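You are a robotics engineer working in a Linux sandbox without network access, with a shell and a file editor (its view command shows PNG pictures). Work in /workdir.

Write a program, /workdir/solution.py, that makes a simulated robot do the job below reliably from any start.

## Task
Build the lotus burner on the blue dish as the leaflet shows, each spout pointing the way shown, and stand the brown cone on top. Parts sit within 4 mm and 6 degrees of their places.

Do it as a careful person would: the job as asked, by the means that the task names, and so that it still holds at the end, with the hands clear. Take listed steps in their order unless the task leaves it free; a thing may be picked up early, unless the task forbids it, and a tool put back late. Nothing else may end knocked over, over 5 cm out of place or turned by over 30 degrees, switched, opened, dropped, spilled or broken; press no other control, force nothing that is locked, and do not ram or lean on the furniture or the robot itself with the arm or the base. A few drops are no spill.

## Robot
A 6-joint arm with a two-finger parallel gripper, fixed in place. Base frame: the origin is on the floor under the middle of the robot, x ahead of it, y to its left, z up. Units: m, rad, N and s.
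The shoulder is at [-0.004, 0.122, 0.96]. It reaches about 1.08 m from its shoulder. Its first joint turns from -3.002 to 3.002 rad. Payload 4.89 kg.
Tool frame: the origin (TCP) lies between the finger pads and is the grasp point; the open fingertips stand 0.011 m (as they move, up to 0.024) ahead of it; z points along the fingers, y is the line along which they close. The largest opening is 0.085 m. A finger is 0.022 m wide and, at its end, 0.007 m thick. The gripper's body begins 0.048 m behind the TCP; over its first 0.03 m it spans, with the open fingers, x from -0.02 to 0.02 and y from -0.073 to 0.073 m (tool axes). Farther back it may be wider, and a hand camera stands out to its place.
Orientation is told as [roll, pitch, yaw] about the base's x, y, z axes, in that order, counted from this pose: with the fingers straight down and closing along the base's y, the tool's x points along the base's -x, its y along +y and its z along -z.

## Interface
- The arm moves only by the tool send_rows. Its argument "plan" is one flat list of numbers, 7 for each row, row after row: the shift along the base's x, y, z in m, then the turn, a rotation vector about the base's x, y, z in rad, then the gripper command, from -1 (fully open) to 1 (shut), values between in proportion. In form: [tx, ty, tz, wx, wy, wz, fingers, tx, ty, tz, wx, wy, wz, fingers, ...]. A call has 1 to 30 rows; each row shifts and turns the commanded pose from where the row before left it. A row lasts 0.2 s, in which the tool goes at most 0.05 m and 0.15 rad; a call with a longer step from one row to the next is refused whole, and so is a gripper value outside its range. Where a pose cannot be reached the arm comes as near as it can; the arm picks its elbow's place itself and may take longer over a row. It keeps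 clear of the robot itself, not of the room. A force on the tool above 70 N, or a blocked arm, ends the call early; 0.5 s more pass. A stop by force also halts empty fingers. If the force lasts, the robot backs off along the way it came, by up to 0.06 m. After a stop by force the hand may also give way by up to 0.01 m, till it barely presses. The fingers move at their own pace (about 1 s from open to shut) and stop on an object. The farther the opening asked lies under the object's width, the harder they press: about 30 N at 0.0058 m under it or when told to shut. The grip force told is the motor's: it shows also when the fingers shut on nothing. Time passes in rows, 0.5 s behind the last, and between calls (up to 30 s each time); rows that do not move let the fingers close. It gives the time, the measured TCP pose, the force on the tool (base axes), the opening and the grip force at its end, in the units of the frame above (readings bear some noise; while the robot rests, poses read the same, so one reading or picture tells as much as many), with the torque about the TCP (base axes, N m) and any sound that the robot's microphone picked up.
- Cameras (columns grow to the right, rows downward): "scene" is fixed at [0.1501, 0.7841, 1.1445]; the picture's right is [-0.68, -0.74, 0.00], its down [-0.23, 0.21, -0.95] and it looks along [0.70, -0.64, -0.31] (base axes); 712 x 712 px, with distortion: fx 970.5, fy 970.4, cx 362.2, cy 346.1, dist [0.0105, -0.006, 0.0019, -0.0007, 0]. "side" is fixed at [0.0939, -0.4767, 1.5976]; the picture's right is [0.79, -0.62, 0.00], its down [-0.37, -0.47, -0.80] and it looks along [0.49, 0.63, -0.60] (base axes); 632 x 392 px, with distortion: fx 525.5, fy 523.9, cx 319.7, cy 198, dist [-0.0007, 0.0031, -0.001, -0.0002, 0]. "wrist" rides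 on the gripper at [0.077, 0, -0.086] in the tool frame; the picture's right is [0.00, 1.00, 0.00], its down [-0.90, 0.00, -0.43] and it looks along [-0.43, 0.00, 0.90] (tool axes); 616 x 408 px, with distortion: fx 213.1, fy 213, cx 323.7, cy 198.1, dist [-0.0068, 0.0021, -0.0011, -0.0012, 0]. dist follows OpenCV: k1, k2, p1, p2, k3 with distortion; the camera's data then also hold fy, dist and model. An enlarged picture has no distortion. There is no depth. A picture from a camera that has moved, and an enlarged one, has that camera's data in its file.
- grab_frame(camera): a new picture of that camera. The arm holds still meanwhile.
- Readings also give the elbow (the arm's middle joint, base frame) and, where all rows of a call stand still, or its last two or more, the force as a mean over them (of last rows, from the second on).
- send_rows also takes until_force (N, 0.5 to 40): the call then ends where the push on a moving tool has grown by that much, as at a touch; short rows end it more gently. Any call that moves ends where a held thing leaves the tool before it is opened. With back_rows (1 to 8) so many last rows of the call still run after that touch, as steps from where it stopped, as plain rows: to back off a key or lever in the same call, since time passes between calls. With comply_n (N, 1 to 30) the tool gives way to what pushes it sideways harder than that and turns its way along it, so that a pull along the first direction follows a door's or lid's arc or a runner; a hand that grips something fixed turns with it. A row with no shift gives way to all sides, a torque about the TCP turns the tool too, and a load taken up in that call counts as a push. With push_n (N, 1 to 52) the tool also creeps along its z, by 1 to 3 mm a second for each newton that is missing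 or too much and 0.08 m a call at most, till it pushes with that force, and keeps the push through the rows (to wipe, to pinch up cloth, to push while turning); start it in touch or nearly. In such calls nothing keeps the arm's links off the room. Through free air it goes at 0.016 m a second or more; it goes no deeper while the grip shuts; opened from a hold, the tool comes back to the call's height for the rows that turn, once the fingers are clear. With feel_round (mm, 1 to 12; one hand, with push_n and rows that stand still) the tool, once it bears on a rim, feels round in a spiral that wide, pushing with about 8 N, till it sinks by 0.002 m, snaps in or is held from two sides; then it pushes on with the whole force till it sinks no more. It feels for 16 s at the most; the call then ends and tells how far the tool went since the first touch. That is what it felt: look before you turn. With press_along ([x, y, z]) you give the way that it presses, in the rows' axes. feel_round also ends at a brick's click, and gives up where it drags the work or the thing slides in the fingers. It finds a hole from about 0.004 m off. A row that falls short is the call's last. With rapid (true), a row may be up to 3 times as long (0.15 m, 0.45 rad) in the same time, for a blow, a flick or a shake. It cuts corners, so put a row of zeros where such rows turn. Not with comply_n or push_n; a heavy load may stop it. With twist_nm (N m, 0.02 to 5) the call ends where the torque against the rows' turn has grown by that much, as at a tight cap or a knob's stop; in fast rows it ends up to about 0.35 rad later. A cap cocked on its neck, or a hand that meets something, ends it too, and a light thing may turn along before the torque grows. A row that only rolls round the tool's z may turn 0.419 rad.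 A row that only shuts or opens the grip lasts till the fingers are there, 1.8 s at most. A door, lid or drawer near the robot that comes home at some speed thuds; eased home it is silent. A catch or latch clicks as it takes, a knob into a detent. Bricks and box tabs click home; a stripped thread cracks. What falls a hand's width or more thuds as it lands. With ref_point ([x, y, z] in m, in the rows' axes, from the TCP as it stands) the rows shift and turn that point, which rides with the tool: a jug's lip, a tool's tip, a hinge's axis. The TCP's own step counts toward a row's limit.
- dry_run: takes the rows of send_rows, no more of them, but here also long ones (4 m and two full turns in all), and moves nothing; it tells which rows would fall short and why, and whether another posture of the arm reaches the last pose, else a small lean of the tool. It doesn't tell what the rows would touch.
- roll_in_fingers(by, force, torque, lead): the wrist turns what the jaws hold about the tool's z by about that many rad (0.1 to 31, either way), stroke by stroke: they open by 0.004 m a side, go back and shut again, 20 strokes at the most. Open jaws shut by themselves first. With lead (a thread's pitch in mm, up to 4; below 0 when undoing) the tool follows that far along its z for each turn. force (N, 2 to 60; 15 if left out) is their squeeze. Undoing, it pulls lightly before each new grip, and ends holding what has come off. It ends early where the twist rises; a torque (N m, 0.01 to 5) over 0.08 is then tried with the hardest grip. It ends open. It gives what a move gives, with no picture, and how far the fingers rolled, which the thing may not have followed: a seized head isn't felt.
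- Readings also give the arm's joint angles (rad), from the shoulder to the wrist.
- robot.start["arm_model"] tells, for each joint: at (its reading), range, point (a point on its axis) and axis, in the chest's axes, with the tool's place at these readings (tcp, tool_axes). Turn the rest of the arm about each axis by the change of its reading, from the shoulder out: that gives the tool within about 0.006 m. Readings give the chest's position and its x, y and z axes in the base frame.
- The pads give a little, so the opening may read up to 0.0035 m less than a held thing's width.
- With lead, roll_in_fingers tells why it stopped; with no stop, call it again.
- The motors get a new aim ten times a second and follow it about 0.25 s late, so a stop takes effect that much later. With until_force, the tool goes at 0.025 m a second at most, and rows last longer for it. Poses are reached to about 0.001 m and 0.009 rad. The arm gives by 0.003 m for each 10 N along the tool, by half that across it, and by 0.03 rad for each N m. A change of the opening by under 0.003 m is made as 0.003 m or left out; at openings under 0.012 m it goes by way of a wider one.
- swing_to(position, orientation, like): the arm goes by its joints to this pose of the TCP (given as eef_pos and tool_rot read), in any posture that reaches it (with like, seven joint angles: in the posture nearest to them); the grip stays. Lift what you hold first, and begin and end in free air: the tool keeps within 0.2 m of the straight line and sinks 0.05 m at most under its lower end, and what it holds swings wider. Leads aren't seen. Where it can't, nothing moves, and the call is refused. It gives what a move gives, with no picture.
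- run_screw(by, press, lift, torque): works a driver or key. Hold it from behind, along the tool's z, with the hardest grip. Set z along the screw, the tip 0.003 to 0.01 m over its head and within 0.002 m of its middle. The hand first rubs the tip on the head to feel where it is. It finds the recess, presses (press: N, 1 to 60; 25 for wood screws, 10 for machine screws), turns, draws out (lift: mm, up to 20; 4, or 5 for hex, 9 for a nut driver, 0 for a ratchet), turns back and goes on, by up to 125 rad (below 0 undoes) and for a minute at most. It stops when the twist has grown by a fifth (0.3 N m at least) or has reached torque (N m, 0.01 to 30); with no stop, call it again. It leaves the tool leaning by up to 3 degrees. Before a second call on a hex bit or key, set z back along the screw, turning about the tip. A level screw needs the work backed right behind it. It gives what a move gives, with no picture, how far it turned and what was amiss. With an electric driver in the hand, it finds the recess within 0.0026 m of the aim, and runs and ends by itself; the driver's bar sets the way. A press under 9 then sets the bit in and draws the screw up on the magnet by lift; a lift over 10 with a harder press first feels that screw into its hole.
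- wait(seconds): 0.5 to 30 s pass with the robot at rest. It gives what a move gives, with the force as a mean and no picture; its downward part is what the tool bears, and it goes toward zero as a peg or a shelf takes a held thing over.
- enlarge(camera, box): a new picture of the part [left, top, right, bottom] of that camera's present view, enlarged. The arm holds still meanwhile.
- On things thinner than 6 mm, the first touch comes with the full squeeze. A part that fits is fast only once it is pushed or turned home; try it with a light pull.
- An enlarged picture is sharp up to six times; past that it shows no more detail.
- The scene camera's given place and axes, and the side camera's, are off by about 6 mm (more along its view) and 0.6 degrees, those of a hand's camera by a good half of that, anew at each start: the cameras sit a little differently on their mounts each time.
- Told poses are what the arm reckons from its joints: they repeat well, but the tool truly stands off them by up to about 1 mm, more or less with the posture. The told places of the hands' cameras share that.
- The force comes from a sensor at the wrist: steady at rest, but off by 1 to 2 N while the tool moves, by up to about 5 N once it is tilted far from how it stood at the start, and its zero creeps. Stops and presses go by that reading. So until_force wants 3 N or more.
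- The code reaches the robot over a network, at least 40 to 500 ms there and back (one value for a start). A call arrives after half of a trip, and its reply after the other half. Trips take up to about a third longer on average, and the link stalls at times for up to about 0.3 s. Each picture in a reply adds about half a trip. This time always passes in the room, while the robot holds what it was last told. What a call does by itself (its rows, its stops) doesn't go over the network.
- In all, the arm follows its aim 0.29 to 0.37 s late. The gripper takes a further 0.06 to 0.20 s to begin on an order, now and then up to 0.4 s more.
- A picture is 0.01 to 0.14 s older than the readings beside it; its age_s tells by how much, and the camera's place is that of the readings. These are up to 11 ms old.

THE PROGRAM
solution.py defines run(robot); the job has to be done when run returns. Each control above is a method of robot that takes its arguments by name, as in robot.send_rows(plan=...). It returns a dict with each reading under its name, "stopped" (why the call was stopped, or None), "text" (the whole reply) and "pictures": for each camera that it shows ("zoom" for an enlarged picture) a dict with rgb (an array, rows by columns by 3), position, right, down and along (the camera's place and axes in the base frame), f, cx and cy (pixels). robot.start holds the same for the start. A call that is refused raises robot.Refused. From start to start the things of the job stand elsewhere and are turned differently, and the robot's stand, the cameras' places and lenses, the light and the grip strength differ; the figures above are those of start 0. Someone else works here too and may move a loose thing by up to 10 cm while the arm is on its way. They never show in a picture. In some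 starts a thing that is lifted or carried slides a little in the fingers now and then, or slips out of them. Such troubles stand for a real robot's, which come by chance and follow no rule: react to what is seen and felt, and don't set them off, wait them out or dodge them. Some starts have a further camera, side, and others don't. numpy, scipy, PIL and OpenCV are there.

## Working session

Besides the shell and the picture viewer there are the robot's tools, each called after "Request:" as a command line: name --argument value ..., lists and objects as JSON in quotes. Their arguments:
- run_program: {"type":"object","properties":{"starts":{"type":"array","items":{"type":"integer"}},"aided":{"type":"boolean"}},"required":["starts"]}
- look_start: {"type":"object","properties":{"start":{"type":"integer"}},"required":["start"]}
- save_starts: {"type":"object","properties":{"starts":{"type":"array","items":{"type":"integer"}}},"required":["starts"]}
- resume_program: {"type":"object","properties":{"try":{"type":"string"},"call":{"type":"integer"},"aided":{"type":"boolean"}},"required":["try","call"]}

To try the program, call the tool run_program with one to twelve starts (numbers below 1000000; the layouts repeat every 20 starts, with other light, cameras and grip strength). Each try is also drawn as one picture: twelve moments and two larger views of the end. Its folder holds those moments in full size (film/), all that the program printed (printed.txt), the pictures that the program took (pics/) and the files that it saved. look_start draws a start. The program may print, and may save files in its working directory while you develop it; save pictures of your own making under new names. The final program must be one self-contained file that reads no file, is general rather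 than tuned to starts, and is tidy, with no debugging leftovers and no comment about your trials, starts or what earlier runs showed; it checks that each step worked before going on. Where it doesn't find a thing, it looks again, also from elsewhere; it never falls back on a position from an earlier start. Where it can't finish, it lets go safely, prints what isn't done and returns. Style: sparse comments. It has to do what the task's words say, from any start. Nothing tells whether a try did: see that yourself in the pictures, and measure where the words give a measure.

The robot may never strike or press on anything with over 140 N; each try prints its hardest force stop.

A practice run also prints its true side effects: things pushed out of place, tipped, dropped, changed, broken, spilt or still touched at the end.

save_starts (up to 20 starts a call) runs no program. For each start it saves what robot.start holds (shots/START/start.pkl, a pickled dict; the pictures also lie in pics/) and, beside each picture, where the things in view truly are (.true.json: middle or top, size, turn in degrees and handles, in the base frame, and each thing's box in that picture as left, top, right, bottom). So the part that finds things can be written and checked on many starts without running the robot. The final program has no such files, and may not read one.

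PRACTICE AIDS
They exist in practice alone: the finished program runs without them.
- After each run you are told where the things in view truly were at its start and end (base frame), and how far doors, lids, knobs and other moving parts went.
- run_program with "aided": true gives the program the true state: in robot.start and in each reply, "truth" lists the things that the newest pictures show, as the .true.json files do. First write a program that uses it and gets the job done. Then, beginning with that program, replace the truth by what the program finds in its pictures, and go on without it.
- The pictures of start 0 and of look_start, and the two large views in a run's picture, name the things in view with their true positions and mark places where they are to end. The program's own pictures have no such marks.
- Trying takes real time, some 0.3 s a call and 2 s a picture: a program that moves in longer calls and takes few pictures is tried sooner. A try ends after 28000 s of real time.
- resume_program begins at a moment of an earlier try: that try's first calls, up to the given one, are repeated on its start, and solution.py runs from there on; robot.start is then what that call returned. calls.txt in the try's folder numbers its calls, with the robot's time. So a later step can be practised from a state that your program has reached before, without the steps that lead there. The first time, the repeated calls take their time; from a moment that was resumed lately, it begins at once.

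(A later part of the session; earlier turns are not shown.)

```bash
cd /workdir && cat src/p6_bench.py
```

```text
# ---------------------------------------------------------------- what stands where

class Bench:
    """Keeps track of the things on the table and moves the hand among them."""

    def __init__(self, robot):
        self.robot, self.arm = robot, Arm(robot)
        self.dish, self.parts = kit()
        self.table = 0.74
        self.fixtures, self.bare = {}, None
        self.calibrated = False

    def known(self, but=None):
        return [t for t in [self.dish] + self.parts if t.pose is not None and t is not but]

    def obstacles(self, but=None):
        bodies = [thing.body() for thing in self.known(but) if not thing.held]
        return np.vstack([np.zeros((0, 3)), *bodies, *self.fixtures.values()])

    def travel(self, target):
        """Goes there over what is in the way. A load is carried no higher than it has to be."""
        arm, start, points = self.arm, self.arm.pose, self.obstacles()
        boxes, way = list(hand_boxes(arm.width, arm.width)), path(start, target, 0.015 if arm.held else 0.03)
        if arm.held:
            load = arm.hold(arm.held.solid)
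            load[:, 1] = np.abs(load[:, 1])
            boxes.append((load.min(0) * [1, 0, 1], load.max(0) - 0.025 * arm.pose.R[2].clip(None, 0)))
        heights = []
        for pose, ceiling in zip(way, minimum_filter1d([pose.p[2] + headroom(pose) - 0.01 for pose in way], 5)):
            z = self.table + 0.03 + pose.p[2] - lowest_point(pose, boxes)
            z = z if arm.held else max(z, min(max(start.p[2], target.p[2], self.table + 0.15), ceiling))
            while z < self.table + 0.33 and min(clearance(pose.at_height(z), boxes, points),
                                                wrist_clearance(pose.at_height(z), points)) < 0.015:
                z += 0.008
            heights.append(z)
        heights = maximum_filter1d(heights, 3)
        heights[[0, -1]] = np.maximum(heights[[0, -1]], [start.p[2], target.p[2]])
        heights = np.minimum(np.maximum.accumulate(heights), np.maximum.accumulate(heights[::-1])[::-1])
        corners = [start]
        for pose, z in zip(way, heights):
            top = max(z, corners[-1].p[2])
            corners += [corners[-1].at_height(top), pose.at_height(top), pose.at_height(z)]
        arm.follow(through(corners + [target], 0.02 if arm.held else 0.04))

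    def look_down(self, spot, yaw=0.0):
        tool = upright([*(spot - about_z(yaw) @ [0.055, 0, 0])[:2], self.table + 0.28], yaw)
        while headroom(tool) < 0.03:
            tool = tool.shifted(-0.01 * unit(tool.p * [1, 1, 0]))
        self.travel(tool)
        return self.arm.overview()

    def face(self, point, yaw, pitch=0.0, distance=0.2):
        """Brings the camera about that far from the point, if the arm can do that; False if not."""
        tool, points = upright(np.zeros(3), yaw, pitch), self.obstacles()
        boxes = hand_boxes(self.arm.width, self.arm.width)
        for far in distance + np.arange(0, 0.15, 0.02):
            target = tool.shifted(point - tool(self.arm.camera.p + far * unit(np.array([-0.2, 0, 1]))))
            room = min(clearance(target, boxes, points), wrist_clearance(target, points))
            if room > 0.02 and headroom(target) > 0.01 and wrist_allows(target):
                self.travel(target)
                return True
        return False

    def uncover(self, views, thing):
        """Leaves out of the views what may stand in front of the thing."""
        def covers(other, eye):
            if thing.pose is None or thing is self.dish:
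                return True
            gap = (other.pose(other.middle) - thing.pose(thing.middle)) * [1, 1, 0]
            if length(gap) < other.radius + thing.radius or other.held:
                return other.body()[:, 2].max() > thing.body()[:, 2].max()
            return (eye - thing.pose(thing.middle)) @ unit(gap) > thing.radius

        for view in views:
            view.hide([t.body() for t in self.known(thing) if t is not self.dish and covers(t, view.eye.p)])

    # The dish

    def dish_spots(self, views, low, high, step, n):
        spots = block([*low, self.table], [*high, self.table], step)
        inside = np.vstack([ring(0.076, 0.018, 16), ring(0.05, 0.01, 8)])
        merit = colour_share(views, "blue", spots, inside) * colour_share(views, "wood", spots, ring(0.115, 0, 16))
        return spots[peaks(spots, merit, 0.25, 0.1, n)]

    def dish_guesses(self):
        if self.dish.pose is not None:
            yield self.dish.pose.p
        for camera in [name for name in self.robot.start["pictures"] if name != "wrist"][::-1]:
            view = View(self.robot.grab_frame(camera=camera)["pictures"][camera])
            yield from (p for p in self.dish_spots([view], (0.3, -0.7), (0.92, 0.7), 0.01, 2) if length(p[:2]) < 0.97)
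        for y in (0.1, 0.35, -0.15, -0.4):
            yield np.array([0.65, y, self.table])

    def find_dish(self):
        for guess in self.dish_guesses():
            for _ in range(2):
                view = self.look_down(guess)
                self.uncover([view], self.dish)
                spots = self.dish_spots([view], guess[:2] - 0.25, guess[:2] + 0.25, 0.005, 1)
                if not len(spots):
                    break
                if length((spots[0] - guess)[:2]) < 0.07 and self.fit_dish(view, spots[0]):
                    return view
                guess = spots[0]
        raise DeadEnd("the blue dish was not found")

    def fit_dish(self, view, spot):
        dish, yaws = self.dish, span(np.pi, 2 * DEG)
        on, around = (np.vstack([ring(k * r, z, 8, (x, y)) for x, y, z, r in dish.PEBBLES]) for k in (0.5, 1.7))
        bright = [view.sample(view.smooth, view.project(spot + points @ turn(np.outer(-yaws, UP)))).mean((1, 2))
                  for points in (on, around)]
        pose = Pose(spot, about_z(yaws[np.argmax(bright[0] - bright[1])]))
        for moves in (lattice(span(9 * MM, 1.5 * MM), span(9 * MM, 1.5 * MM), span(12 * MM, 6 * MM),
                              yaw=span(8 * DEG, 2 * DEG)),
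                      lattice(span(3 * MM, MM), span(3 * MM, MM), span(6 * MM, 2 * MM), yaw=span(2 * DEG, DEG))):
            pose = scan([view], dish, pose, pose, moves * [1, 1, not self.calibrated, 1, 1, 1])[0]
        pose, share = refine([view], dish, pose, pose, [0.01, 0.01, 0.01 * (not self.calibrated), 0, 0, 0.05])
        if share > 0.5:
            self.put_dish(pose)
        return share > 0.5

    def put_dish(self, pose):
        for part in self.parts:
            if part.placed:
                part.pose = pose * self.dish.pose.inverse() * part.pose
        self.dish.pose = pose

    def follow_dish(self, views):
        dish = self.dish
        self.uncover(views, dish)
        moves = lattice(span(4 * MM, 0.8 * MM), span(4 * MM, 0.8 * MM), yaw=span(3 * DEG, DEG))
        pose = scan(views, dish, dish.pose, dish.pose, moves)[0]
        pose, share = refine(views, dish, pose, pose, [0.01, 0.01, 0, 0, 0, 0.05])
        if share > 0.55:
            self.put_dish(pose)
        return share > 0.55

    def dish_sightings(self, views, points):
        """Where these points of the dish are in each view that shows it well."""
        for view in views:
            pose = self.dish.pose
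            for moves in (lattice(span(27 * MM, 1.5 * MM), span(27 * MM, 1.5 * MM), span(8 * MM, 4 * MM)),
                          lattice(span(3 * MM, MM), span(3 * MM, MM), span(4 * MM, 2 * MM), yaw=span(DEG, DEG))):
                pose = scan([view], self.dish, pose, pose, moves)[0]
            pose, share = refine([view], self.dish, pose, pose, [0.01, 0.01, 0.01, 0.02, 0.02, 0.05])
            if share > 0.7 and view.sees(view.project(pose(points))).mean() > 0.4:
                yield view, view.project(pose(points))

    def calibrate(self, views):
        """Finds how the camera sits on the hand, and the table's height, from views of the dish all round."""
        arm, dish = self.arm, self.dish
        middle, points = dish.pose([0.006, 0.018, 0.025]), dish.marks[::12, :3]
        for yaw, pitch, distance in ((0, 0.3, 0.24), (0, -0.5, 0.25), (-1.7, 0, 0.22), (0, 0, 0.22), (1.7, 0, 0.22)):
            if self.face(middle, yaw, pitch, distance):
                views = views + [arm.close_up(middle + ring(0.06, 0), 0)]

        def place(x):
            for view in views:
                view.remount(x[4:])
            return Pose(x[:3], about_z(x[3]))

        def prior(x):
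            return np.r_[x[4:7] / 0.004, x[7:] / 0.008]

        def misfit(x):
            pose = place(x)
            return np.r_[np.ravel([view.project(pose(points)) - uv for view, uv in sightings]), prior(x)]

        x = np.r_[dish.pose.p, dish.pose.heading, np.zeros(6)]
        for _ in range(2):
            sightings = list(self.dish_sightings(views, points))
            x = least_squares(misfit, x, loss="soft_l1", x_scale=MM).x
            dish.pose = place(x)
        x, share = fit_edges(views, dish.edges, place, x, (MM, 0.6 * MM, 0.5 * MM), prior)
        _, pitch, yaw = np.abs([rotvec(view.told.R @ views[0].told.R.T) for view, _ in sightings] + [0 * UP]).max(0)
        if share < 0.55 or pitch < 0.25 or yaw < 1.2:
            raise Trouble("the views of the dish don't agree")
        dish.pose, self.table, arm.mount, self.calibrated = place(x), x[2], x[4:], True

    # The rest of the table

    def survey(self):
        """Looks over the table and finds the dish and all loose parts anew."""
        loose = [part for part in self.parts if not part.placed]
        for part in loose:
            part.pose, part.in_doubt = None, part.in_doubt or part.fallen
        views = [self.find_dish()]
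        views += [self.look_down(self.dish.pose.p + [0, y, 0]) for y in (0.11, 0.24, -0.28, -0.13)]
        if not self.calibrated:
            self.calibrate(views)
            self.find_leaflet(views)
        spots = self.table_spots(views)
        patch = np.vstack([ring(0.02, 0, 6), ring(0.045, 0, 12)])
        self.bare = spots[colour_share(views, "wood", spots, patch) > 0.85]
        self.find_parts(views, spots)
        if any(part.pose is None for part in loose):
            views += [self.look_down(self.dish.pose.p + [x, y, 0]) for x, y in
                      ((0.12, -0.2), (0.12, -0.35), (0, -0.45), (-0.12, -0.25), (-0.12, 0), (-0.12, 0.2))]
            self.find_parts(views, self.table_spots(views))
        if "rack" not in self.fixtures:
            self.find_rack()
        for part in sorted(loose, key=lambda part: -part.height):
            if part.in_doubt or part.pose is None:
                part.placed = self.at_its_place(part)
                if not part.placed:
                    self.find_anyhow(part, views)
                part.in_doubt = part.pose is None
        missing = [part.name for part in loose if part.pose is None]
        if missing:
            raise DeadEnd("not found: " + ", ".join(missing))

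    def find_leaflet(self, views):
        """Its foot is where paper begins behind the dish; from there it leans back, like any paper in line with it."""
        best, leaflet = 0.35, None
        for angle in span(20 * DEG, DEG):
            axes = about_z(angle)
            feet = self.dish.pose.p + np.outer(np.arange(0.08, 0.3, 0.003), axes[:, 0])
            edge = np.outer(span(0.15, 0.02), axes[:, 1])
            merit = (colour_share(views, "white", feet + 0.004 * axes[:, 0], edge)
                     * colour_share(views, "wood", feet - 0.005 * axes[:, 0], edge))
            if merit.max() > best:
                best, leaflet = merit.max(), Pose(feet[merit.argmax()], axes)
        if leaflet is not None:
            line = np.outer(span(0.7, 0.005), [0, 1, 0])
            paper = np.max([colour_share(views, "white", leaflet(line + [x, 0, 0]), ring(2 * MM, 0, 4))
                            for x in (0.004, 0.03, 0.06)], 0) > 0.4
            line = line[binary_dilation(binary_closing(binary_opening(paper, np.ones(13)), np.ones(17)))]
            slope = np.outer(np.arange(0, 0.31, 0.01), [np.sin(30 * DEG), 0, np.cos(30 * DEG)])
            self.fixtures["leaflet"] = leaflet((line[:, None] + slope).reshape(-1, 3))

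    def find_rack(self):
        """The two longer stems stand in its middle and end holes."""
        a, b = (stem.pose for stem in self.parts[1:3])
        if a is not None and b is not None and abs(length(b.p - a.p) - 45 * MM) < 4 * MM:
            rack = Pose(a.p, about_z(np.arctan2(*(b.p - a.p)[1::-1])))
            self.fixtures["rack"] = rack(block([-0.064, -0.018, 0.006], [0.064, 0.018, 0.026], 0.005))

    def table_spots(self, views):
        """Spots all over the table in these views, but for those under the leaflet."""
        spots = block(self.dish.pose.p - [0.4, 0.65, 0], self.dish.pose.p + [0.35, 0.45, 0], 0.005)
        spots = spots[colour_share(views, "wood", spots, ring(0.04, 0, 8)) > 0.2]
        paper = self.fixtures.get("leaflet", np.zeros((0, 3)))
        return spots[KDTree(paper[:, :2]).query(spots[:, :2])[0] > 0.005]

    def find_parts(self, views, spots):
        for part in sorted((part for part in self.parts if part.pose is None), key=lambda part: -part.height):
            self.uncover(views, part)
            halo = ring(part.radius + 12 * MM, 0.8 * part.height, 8)
            blobs = colour_share(views, part.colour, spots, part.core)
            near = spots[blobs > 0.25]
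            blobs = blobs[blobs > 0.25] - 0.7 * colour_share(views, part.colour, near, halo)
            moves = lattice(span(7 * MM, MM), span(7 * MM, MM))
            tries = [scan(views, part, Pose(spot), Pose(spot), moves, True)
                     for spot in near[peaks(near, blobs, 0.15, 0.012, 8)]]
            pose, merit = max(tries, key=lambda t: t[1], default=(None, 0))
            if merit > 0.6:
                part.pose = part.pin_down(views, pose)

    def silhouettes(self, views, part, point):
        views = [view for view in views if view.within(view.project(point))]
        for view in views:
            view.hide([thing.body() for thing in self.known(part) if thing is not self.dish])
        return Silhouettes(views, part, point)

    def rough_poses(self, part, views):
        """How the part might lie on the likeliest patches of its colour, best first."""
        spots = self.table_spots(views)
        over_dish = self.dish.pose(block([-0.085, -0.085, 0.008], [0.085, 0.085, 0.16], 0.006))
        spots = np.vstack([spots + UP * 0.008, spots + UP * 0.024, over_dish])
        for view in views:
            view.hide([t.body() for t in self.known(part) if part.colour == "brass" and t is not self.dish])
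        merit = colour_share(views, part.colour, spots, block([-3 * MM] * 3, [3 * MM] * 3, 1.0))
        found = []
        for spot in spots[peaks(spots, merit, 0.25, 0.035, 10)]:
            shapes = self.silhouettes(views, part, spot)
            pose = shapes.search()
            found.append((shapes.quality(pose), pose))
            if found[-1][0] > 0.6:
                break
        return [pose for quality, pose in sorted(found, key=lambda t: -t[0]) if quality > 0.1]

    def at_its_place(self, part):
        elsewhere, part.pose = part.pose, self.dish.pose * part.place
        middle = part.pose(part.middle)
        sightings = (self.sight(part) and self.sits_right(part)
                     for yaw in (0, 1.7, -1.7) if self.face(middle, yaw, 0, 0.24))
        if (part.base is self.dish or part.base.placed) and sum(sightings) > 1:
            return True
        part.pose = elsewhere
        return False

    def find_anyhow(self, part, views):
        """Finds a part that may have fallen, by close looks from several sides."""
        standing, best = part.pose, (0.2, None, None)
        for guess in [standing] * (standing is not None) + self.rough_poses(part, views)[:3]:
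            part.pose, point = guess, guess(part.middle)
            close_ups = [self.arm.close_up(point + ring(part.height / 2 + 0.03, 0), 0)
                         for yaw, pitch in ((0, 0.45), (-1.8, -0.45), (0, -0.45), (1.8, -0.45))
                         if self.face(point, yaw, pitch, 0.22)]
            shapes = self.silhouettes(close_ups if len(close_ups) > 2 else close_ups + views, part, point)
            pose = shapes.search()
            if guess is standing and shapes.quality(guess) > max(shapes.quality(pose) - 0.15, 0.1):
                return
            best = max(best, (shapes.quality(pose), pose, shapes.views), key=lambda t: t[0])
            if best[0] > 0.35:
                break
        _, part.pose, close_ups = best
        if part.pose is not None:
            self.settle(part, close_ups)

    def floor(self, point):
        return self.table + self.dish.FLOOR * (length((point - self.dish.pose.p)[:2]) < 80 * MM)

    def settle(self, part, views):
        """Rests the part's pose on what is under it, and upright if it nearly is."""
        part.pose = pose = min(part.ways_round(), key=lambda pose: pose.tilt)
        if pose.tilt < 4 * DEG:
            self.uncover(views, part)
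            pose = Pose(pose(part.middle) - part.middle, about_z(pose.heading))
            part.pose = scan(views, part, pose, pose, lattice(span(2 * MM, MM), span(2 * MM, MM),
                                                              np.arange(-30, 10) * MM))[0]
        body = part.body()
        lowest = body[body[:, 2].argmin()]
        if lowest[2] < self.floor(lowest) + 2.5 * MM:
            part.pose = part.pose.shifted(UP * (self.floor(lowest) - lowest[2]))
        if not part.fallen:
            part.pose = part.pin_down(views, part.pose)

    def sits_right(self, part):
        error = (self.dish.pose * part.place).inverse() * part.pose
        return length(error.p) < 3.5 * MM and error.tilt < 5 * DEG and abs(error.heading) * part.has_spout < 3.5 * DEG

    def sight(self, part):
        """Measures a part afresh near its known place; False if it isn't there."""
        view = self.arm.close_up(part.body())
        self.uncover([view], part)
        pose, seen = part.standing(view)
        if seen:
            part.pose = pose
        return seen

    def seek(self, part):
        """The same, and from other sides if need be."""
        middle = part.pose(part.middle)
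        return (self.arm.pose.tilt > 2.8 and self.sight(part)
                or any(self.face(middle, yaw) and self.sight(part) for yaw in (0, 1.7, -1.7)))

    def free_spot(self, near):
        spots = self.bare[length((self.bare - SHOULDER)[:, :2]) < 0.75]
        gaps = KDTree(self.obstacles()[:, :2]).query(spots[:, :2])[0]
        return spots[np.argmax(np.minimum(gaps, 0.07) - 0.05 * length(spots - near))]

    def neighbours_stay(self, part):
        """Whether the other loose parts in view still stand where they stood."""
        view = self.arm.overview(0.48)
        moves = lattice(span(4 * MM, 2 * MM), span(4 * MM, 2 * MM))
        for other in self.known(part):
            if other is self.dish or other.placed or other.fallen or length(other.pose.p - part.pose.p) > 0.2:
                continue
            self.uncover([view], other)
            if (view.sees(view.project(other.body())).mean() > 0.9
                    and scan([view], other, other.pose, other.pose, moves, True)[1] < 0.25):
                return False
        return True
```

```bash
cd /workdir && head -c 29000 src/p7_job.py
```

```text
# ---------------------------------------------------------------- the job

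PLAY = 12 * MM
STEEPEST = 60 * DEG


class Job(Bench):
    def __init__(self, robot):
        super().__init__(robot)
        self.made_way = set()

    def goal(self, part):
        return Pose(part.base.pose(part.seat), self.dish.pose.R @ part.place.R)

    # Planning

    def room(self, tool, part, pose, points, play=PLAY):
        """How well the hand fits round the part in that pose, in m; less if the camera's view is barred."""
        if not wrist_allows(tool) or headroom(tool) < 0.06:
            return -1.0
        boxes = hand_boxes(part.width, part.width + play)
        if part.has_spout:
            points = np.vstack([points, pose(part.spout)])
        points = points[points[:, 2] > lowest_point(tool, boxes) - 2 * MM]
        gap = min(clearance(tool, boxes, points), 12 * MM)
        if gap > 0 and tool.tilt < 170 * DEG:
            way = [tool.shifted(k * way_out(tool)) for k in (0.012, 0.025, 0.045, 0.07, 0.1)]
            return min(gap, wrist_clearance(tool, points), *(clearance(t, boxes, points) for t in way))
        top = tool.inverse()(pose(UP * part.height))[2]
        barred = clearance(tool, [((0, 0, -0.12), (0.07, 0.012, top - 8 * MM))], points) == 0
        effort = length(rotvec(tool.R @ self.arm.pose.R.T))
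        return gap * (0.6 if barred else 1) - 0.2 * MM * effort

    def placing(self, part, hold, goal, points, any_way=False):
        """The best pose of the tool that brings a part held like that to the goal, and its room."""
        spins = span(np.pi, 5 * DEG) if any_way or not part.has_spout else [0.0]
        options = []
        for spin in spins:
            pose = goal.varied(Pose(goal(part.middle)), [0, 0, 0, 0, 0, spin])
            tool, top_away = pose * hold.inverse(), max(pose.axis[:2] @ unit(pose.p[:2]), 0)
            options.append((tool, self.room(tool, part, pose, points) * (1 - 0.8 * top_away)))
        return max(options, key=lambda t: t[1])

    def grasping(self, part, onward=True):
        """The best pose of the tool for taking the part, and its room; onward: a bowl's room at its place counts."""
        points, options = self.obstacles(part), []
        if part.fallen:
            return self.grasping_fallen(part, points)
        for step, higher in itertools.product(range(70), (0, 7 * MM)):
            tool = upright(part.pose(UP * (part.tips + higher + fingertip(part.width))),
                           part.pose.heading + step * np.pi / 35)
            room = self.room(tool, part, part.pose, points)
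            if part.has_spout and onward:
                room = min(room, self.placing(part, tool.inverse() * part.pose, self.goal(part), points)[1])
            on_flats = part.has_spout and step % 5 == 0
            options.append((room * (1.6 if on_flats else 1) * (0.6 if higher else 1), room, tool))
        _, room, tool = max(options, key=lambda t: t[0])
        return tool, room

    def resting(self, part, hold):
        """The most upright pose over the origin in which a part held like that can be set down, if any."""
        boxes = hand_boxes(part.width, part.width + PLAY)
        for tilt, sign in itertools.product(part.rests, (1, -1)):
            R = turn(sign * tilt * DEG * hold.R[1])
            pose = Pose(-UP * (part.solid @ R[2]).min(), R)
            tool = pose * hold.inverse()
            if tool.tilt > np.pi - STEEPEST and lowest_point(tool, boxes) > 2 * MM:
                return pose

    def grasping_fallen(self, part, points):
        """Leans the tool toward the part's top, so that it can be set down more upright than it lies."""
        boxes, tip, options = hand_boxes(part.width, part.width + PLAY), fingertip(part.width), []
        for pose in part.ways_round():
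            steepest = np.arctan2(pose.R[2, 1], pose.R[2, 0])
            for spin, lean in itertools.product(span(np.pi, 12 * DEG)[1:], span(150 * DEG, 5 * DEG)):
                R = pose.R @ about_z(steepest + spin) @ turn([0, lean, 0]) @ DOWN
                if -R[2, 2] < np.cos(STEEPEST) or abs(R[2, 1]) > 0.55:
                    continue
                for waist, depth in itertools.product(part.waists, (10 * MM, 5 * MM)):
                    point = pose(UP * waist)
                    tool = Pose(point - R[:, 2] * (tip - depth), R)
                    floor = max(self.floor(point), pose(part.solid)[:, 2].min()) + 1.3 * MM
                    tool = tool.shifted(way_out(tool) * max(floor - lowest_point(tool, boxes), 0) / way_out(tool)[2])
                    x, _, z = tool.inverse()(point)
                    bite = min(11 * MM - abs(x), tip - z, 8 * MM)
                    rest = self.resting(part, tool.inverse() * pose) if bite > 2 * MM else None
                    if rest is not None:
                        gain = 1.0 if rest.tilt < DEG else 0.1 + 0.1 * (pose.tilt - rest.tilt)
                        strain = max(np.pi - tool.tilt, np.pi - (rest * pose.inverse() * tool).tilt)
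                        merit = gain * np.sqrt(bite) * (1.6 - strain) * (1 - abs(R[2, 1]))
                        options.append((merit / (1 + 15 * abs(waist - part.height / 2)), tool, pose))
        best = (0.0, None, part.pose, -1.0)
        for merit, tool, pose in sorted(options, key=lambda t: -t[0]):
            if merit > best[0]:
                room = self.room(tool, part, pose, points, PLAY / 3) - MM
                best = max(best, (merit * min(room / (5 * MM), 1), tool, pose, room), key=lambda t: t[0])
        _, tool, part.pose, room = best
        return tool, room

    def rolls(self, part):
        """Strokes of the shut fingers over a lying stem: where they start, their way and the stem's."""
        across = np.arctan2(part.pose.axis[1], part.pose.axis[0]) + np.pi / 2
        for waist, side, flip, back in itertools.product(part.waists, (1, -1), (0, np.pi), span(8 * MM, 2 * MM)):
            way = side * about_z(across)[:, 0]
            start, shift = part.pose(UP * waist) - back * way, (back + 9 * MM) * way
            yield upright(start + UP * (part.radius + fingertip(0)), across + flip), 2 * shift, shift

    def shoves(self, part):
        """The same for pushing a part from the side, which it may only half follow."""
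        body, middle = part.body(), part.pose(part.middle)
        for heading, side in itertools.product(span(np.pi, 15 * DEG)[1:], range(4)):
            way = about_z(heading)[:, 0]
            tool = upright([*middle[:2], body[:, 2].min() + 6 * MM + fingertip(0)], heading + side * np.pi / 2)
            while clearance(tool.shifted(-3 * MM * UP), hand_boxes(0, 0), body) < 3 * MM:
                tool = tool.shifted(-2 * MM * way)
            yield tool, 35 * MM * way, 15 * MM * way

    def nudging(self, part):
        """For a part that lies against a fixture: a pose of the shut fingers, and a stroke that moves it off."""
        if self.grasping_fallen(part, np.vstack([self.dish.body(), *self.fixtures.values()]))[1] > 0:
            return None
        points, boxes, middle, options = self.obstacles(part), hand_boxes(0, 0), part.pose(part.middle), []
        for tool, stroke, shift in [*self.shoves(part), *(self.rolls(part) if isinstance(part, Stem) else [])]:
            gain = length(points - middle - shift).min() - length(points - middle).min()
            way = (tool.shifted(k * stroke) for k in (0, 0.3, 0.6, 1))
            if gain > MM and wrist_allows(tool) and headroom(tool) > 0.05 and all(
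                    min(clearance(t, boxes, points), wrist_clearance(t, points)) > MM for t in way):
                options.append((gain - 0.1 * length((tool.p - middle)[:2]), tool, stroke))
        return max(options, key=lambda t: t[0])[1:] if options else None

    # Handling

    def rise(self):
        """Straight up, till the fingers are clear of the parts."""
        tool = self.arm.pose
        points = np.vstack([tool.p] + [t.body() for t in self.known() if not t.held])
        top = points[length((points - tool.p)[:, :2]) < 0.12, 2].max()
        self.arm.move(tool.at_height(min(max(top, self.table + 0.1) + 0.04, tool.p[2] + headroom(tool))), 0.02)

    def clearing(self, tool, part):
        """How far the tool has to rise till the fingers are well over the part."""
        return part.body()[:, 2].max() + 22 * MM - lowest_point(tool, hand_boxes(self.arm.width, self.arm.width))

    def pick(self, part, onward):
        arm = self.arm
        arm.open_to(part.width + PLAY)
        for _ in range(3):
            tool = self.grasping(part, onward)[0]
            grip = part.pose.inverse() * tool
            over = UP * self.clearing(tool, part)
            self.travel(tool.shifted(over))
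            if not self.sight(part):
                raise part.lost("is not where it was")
            if not self.neighbours_stay(part):
                raise part.lost("has other neighbours than before")
            if close(part.pose * grip, tool, 3 * MM, 4 * DEG):
                break
        tool = part.pose * grip
        arm.align(tool.shifted(over))
        if not arm.feel(tool.p - arm.pose.p):
            raise part.lost("could not be reached: the hand touched something")
        if not self.sight(part) or not close(part.pose * grip, arm.pose, 4 * MM, 5 * DEG):
            raise part.lost("is not between the fingers")
        arm.align(part.pose * grip)
        arm.grasp(part)

    def pick_fallen(self, part):
        arm, (tool, room) = self.arm, self.grasping(part)
        arm.open_to(part.width + min(PLAY / 3 + room, PLAY))
        over = way_out(tool) * (self.clearing(tool, part) + 3 * MM)
        self.travel(tool.shifted(over))
        shapes = self.silhouettes([arm.close_up(part.body())], part, part.pose(part.middle))
        if shapes.quality(part.pose) < 0.25:
            raise part.lost("does not lie where it lay")
        arm.align(tool.shifted(over))
        if not arm.feel(tool.p - arm.pose.p):
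            if length(tool.p - arm.pose.p) > 2.5 * MM:
                raise part.lost("could not be reached: the hand touched something")
            tool = arm.pose.shifted(UP * MM)
        arm.move(tool)
        arm.grasp(part)
        arm.move(arm.pose.shifted(over), 0.008)
        if arm.width < arm.gripped - 1.5 * MM:
            arm.feel(-over, step=2 * MM)
            self.let_go(part.pose.p[2])
            raise part.lost("slid in the fingers and was set back")

    def nudge(self, part, tool, stroke):
        arm = self.arm
        arm.open_to(0)
        over = UP * self.clearing(tool, part)
        self.travel(tool.shifted(over))
        arm.align(tool.shifted(0.7 * over))
        if arm.feel(tool.p - 3 * MM * UP - arm.pose.p, 3, 2 * MM):
            arm.feel(stroke, 3, 2 * MM)
        else:
            arm.send(path(arm.pose, arm.pose.shifted(stroke), MM), push_n=3)
        arm.move(arm.pose.shifted(over), 0.005)
        raise part.lost("lay cornered and has to be found anew")

    def lift(self, part):
        """A part that slides far is set back, to be taken anew."""
        arm, stood, hold = self.arm, part.pose, self.arm.hold
        arm.move(arm.pose.shifted(UP * 55 * MM), 0.008)
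        self.measure_hold()
        if arm.hold.p[2] - hold.p[2] > 0.55 * (part.height - part.tips):
            arm.feel(UP * (stood.p[2] - part.pose.p[2] - 3 * MM), step=2 * MM)
            if part.pose.p[2] < stood.p[2] + 4 * MM:
                self.let_go(stood.p[2])
                raise Trouble(f"the {part.name} slid in the fingers and was set back")

    def measure_hold(self):
        """Looks how the held part sits in the fingers, and follows it if it has slid."""
        arm, part = self.arm, self.arm.held
        pose, seen = part.in_hand(arm.close_up(np.vstack([part.body(), part.body() - 20 * MM * UP]), 8 * MM), arm.pose)
        if seen:
            part.pose, arm.hold = pose, arm.pose.inverse() * pose
        return seen

    def let_go(self, level):
        """Opens, draws back and looks whether the part stands at that level."""
        arm, part = self.arm, self.arm.held
        standing = part.pose.tilt < 15 * DEG
        if standing:
            part.pose = Pose([*part.pose.p[:2], level], about_z(part.pose.heading))
        arm.release(PLAY)
        arm.move(arm.pose.shifted(UP * self.clearing(arm.pose, part)), 0.01)
        part.in_doubt = not standing
        if standing and not self.seek(part):
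            raise part.lost("is not where it was put")

    def park(self, part):
        """Sets the held part down on a free spot of the table, as upright as the hand can."""
        arm, spot = self.arm, self.free_spot(part.pose.p)
        rest = self.resting(part, arm.hold) or Pose(-UP * (part.body() - part.pose.p)[:, 2].min(), part.pose.R)
        rest = rest.shifted(spot - rest(part.middle) * [1, 1, 0])
        tool = self.placing(part, arm.hold, rest, self.obstacles(), True)[0]
        rest = tool * arm.hold
        self.travel(tool.shifted(UP * 45 * MM))
        if arm.hold.tilt > 160 * DEG:
            self.measure_hold()
        arm.align(rest.shifted(UP * 25 * MM) * arm.hold.inverse())
        arm.feel(-UP * 32 * MM, step=2 * MM)
        self.let_go(self.table)

    # Fitting a part

    def over(self, tool, part):
        """The tool raised till the part's foot is higher than all around."""
        foot, points = tool(self.arm.hold.p), np.vstack([thing.body() for thing in self.known(part)])
        return tool.shifted(UP * (points[length((points - foot)[:, :2]) < 0.1, 2].max() + 40 * MM - foot[2]))

    def aim(self, part, goal, lift):
        """The tool's pose that holds the part straight above the goal, with the least turn from now."""
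        spin = 0.0 if part.has_spout else (goal.inverse() * part.pose).heading
        return goal * Pose(UP * lift, about_z(spin)) * self.arm.hold.inverse()

    def measure_base(self, part):
        """Looks past the held part at what it goes onto."""
        arm = self.arm
        for aside in (45 * MM, 65 * MM, 30 * MM):
            tool = self.over(self.placing(part, arm.hold, self.goal(part), self.obstacles())[0], part)
            tool = tool.shifted(-aside * unit(tool.R[:, 0] * [1, 1, 0]))
            while headroom(tool) < 0.01:
                tool = tool.shifted(-0.005 * unit(tool.p * [1, 1, 0]))
            self.travel(tool)
            if not self.follow_dish([arm.close_up(self.dish.pose(ring(0.065, 0.02)), 0)]):
                self.find_dish()
            elif part.base is self.dish or self.sight(part.base):
                return
        raise part.base.lost(f"was not seen under the {part.name}")

    def place(self, part):
        arm = self.arm
        self.measure_base(part)
        if not self.measure_hold():
            raise Trouble(f"the {part.name} does not sit in the fingers as it should")
        goal = self.goal(part)
        tool, room = self.placing(part, arm.hold, goal, self.obstacles())
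        if room < MM:
            raise Trouble(f"the {part.name} needs another grip")
        self.travel(self.over(tool, part))
        self.measure_hold()
        self.insert(part, goal)
        self.let_go(goal.p[2])
        part.placed = self.sits_right(part)
        if not part.placed:
            raise part.lost("does not sit right")

    def insert(self, part, goal):
        """Where the part catches at the mouth, the push from the side tells which way the hole lies."""
        arm = self.arm
        arm.align(self.aim(part, goal, part.pose.p[2] - goal.p[2]), arm.hold.p)
        arm.feel(goal.p + UP * (part.depth + 6 * MM) - part.pose.p)
        for _ in range(3):
            self.measure_hold()
            arm.align(self.aim(part, goal, part.depth + 4 * MM), arm.hold.p)
            free = arm.force
            for force in (5, 10):
                touched = not arm.feel(UP * (goal.p[2] - 6 * MM - part.pose.p[2]), force, 2 * MM)
                if touched and abs(part.pose.p[2] - goal.p[2]) < 3.5 * MM:
                    return
            goal = goal.shifted(np.clip((arm.force - free) / 3, -1, 1) * [MM, MM, 0])
            arm.move(arm.pose.shifted(UP * max(goal.p[2] + part.depth + 8 * MM - part.pose.p[2], 8 * MM)), 0.005)
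        raise Trouble(f"the {part.name} did not go in")

    # The whole

    def wanted(self):
        """The parts that may be taken next: fallen ones first, then the stems in any order, then the rest in turn."""
        todo = [part for part in self.parts if not part.placed]
        too_early = [part for part in self.parts[max(self.parts.index(todo[0]), 3):] if part.placed]
        return ([part for part in todo if part.fallen] or too_early[-1:]
                or [part for part in todo if isinstance(part, Stem)] or todo[:1])

    def in_the_way(self, part):
        """The nearest part that can be taken away, and has not been taken away for this one before."""
        on_top = [other for other in self.parts[3:] if other.placed][-1:] or self.parts[:3]
        body = KDTree(part.body())
        gaps = {other: body.query(other.body())[0].min() for other in self.parts
                if other is not part and (other in on_top or not other.placed) and (other, part) not in self.made_way}
        for other in sorted(gaps, key=gaps.get):
            if (other.placed or gaps[other] < 0.06) and self.grasping(other, False)[1] > 0:
                return other
        raise DeadEnd(f"the hand has no room to take the {part.name}")

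    def carry(self, part, onward):
        """Takes the part onward to its place, or else to a free spot."""
        if part.fallen:
            self.pick_fallen(part)
        else:
            self.pick(part, onward)
            self.lift(part)
        if onward:
            self.place(part)
        else:
            self.park(part)

    def make_room(self, part):
        stroke = part.fallen and self.nudging(part)
        if stroke:
            self.nudge(part, *stroke)
        else:
            other = self.in_the_way(part)
            self.carry(other, False)
            self.made_way.add((other, part))

    def step(self):
        if self.arm.held:
            return self.park(self.arm.held)
        self.rise()
        if any(part.pose is None or part.in_doubt for part in self.parts):
            return self.survey()
        rooms = {part: min(self.grasping(part, False)[1], 8 * MM) for part in self.wanted()}
        part = max(rooms, key=rooms.get)
        if rooms[part] <= 0:
            return self.make_room(part)
        return self.carry(part, not (part.placed or part.fallen) and self.grasping(part)[1] > 2 * MM)

    def inspect(self):
        """Looks whether all still sits right; the bowls stand for the stems under them."""
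        unsure = self.parts[3:]
        for yaw in (-0.4, 1.7, -1.7, 0.6, 2.5):
            if unsure and self.face(self.dish.pose([0, 0.015, 0.07]), yaw, 0, 0.22):
                self.follow_dish([self.arm.close_up(self.dish.pose(ring(0.065, 0.02)), 0)])
                unsure = [part for part in unsure if not (self.sight(part) and self.sits_right(part))]
        if unsure:
            raise unsure[-1].lost("does not sit right any more")

    def back_off(self):
        arm = self.arm
        if not arm.held and arm.grip > 0.99:
            arm.open_to(arm.width + PLAY)
        arm.move(arm.pose.shifted(way_out(arm.pose) * np.clip(headroom(arm.pose), -0.01, 0.03)), 0.01)

    def attempt(self, action):
        """The weight of the trouble that it met, if any."""
        try:
            action()
            return 0
        except (Trouble, self.robot.Refused) as trouble:
            print(trouble)
            return getattr(trouble, "weight", 1)

    def build(self):
        patience = 18
        for _ in range(60):
            complete = all(part.placed for part in self.parts)
            trouble = self.attempt(self.inspect if complete else self.step)
            patience -= trouble
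            if trouble:
                self.attempt(self.back_off)
            if complete and not trouble or patience <= 0:
                return

    def leave(self):
        arm = self.arm
        if arm.held:
            self.attempt(lambda: self.park(arm.held))
        if arm.held:
            self.attempt(lambda: arm.feel(UP * (self.table - arm.pose.p[2])))
            self.attempt(lambda: arm.release(PLAY))
        self.attempt(self.rise)
        self.attempt(lambda: self.look_down(arm.pose.p - [0.06, 0, 0]))
        undone = [part.name for part in self.parts if not part.placed]
        print("Not done: " + ", ".join(undone) if undone else "The burner is built.")


def run(robot):
    job = Job(robot)
    job.build()
    job.leave()
```

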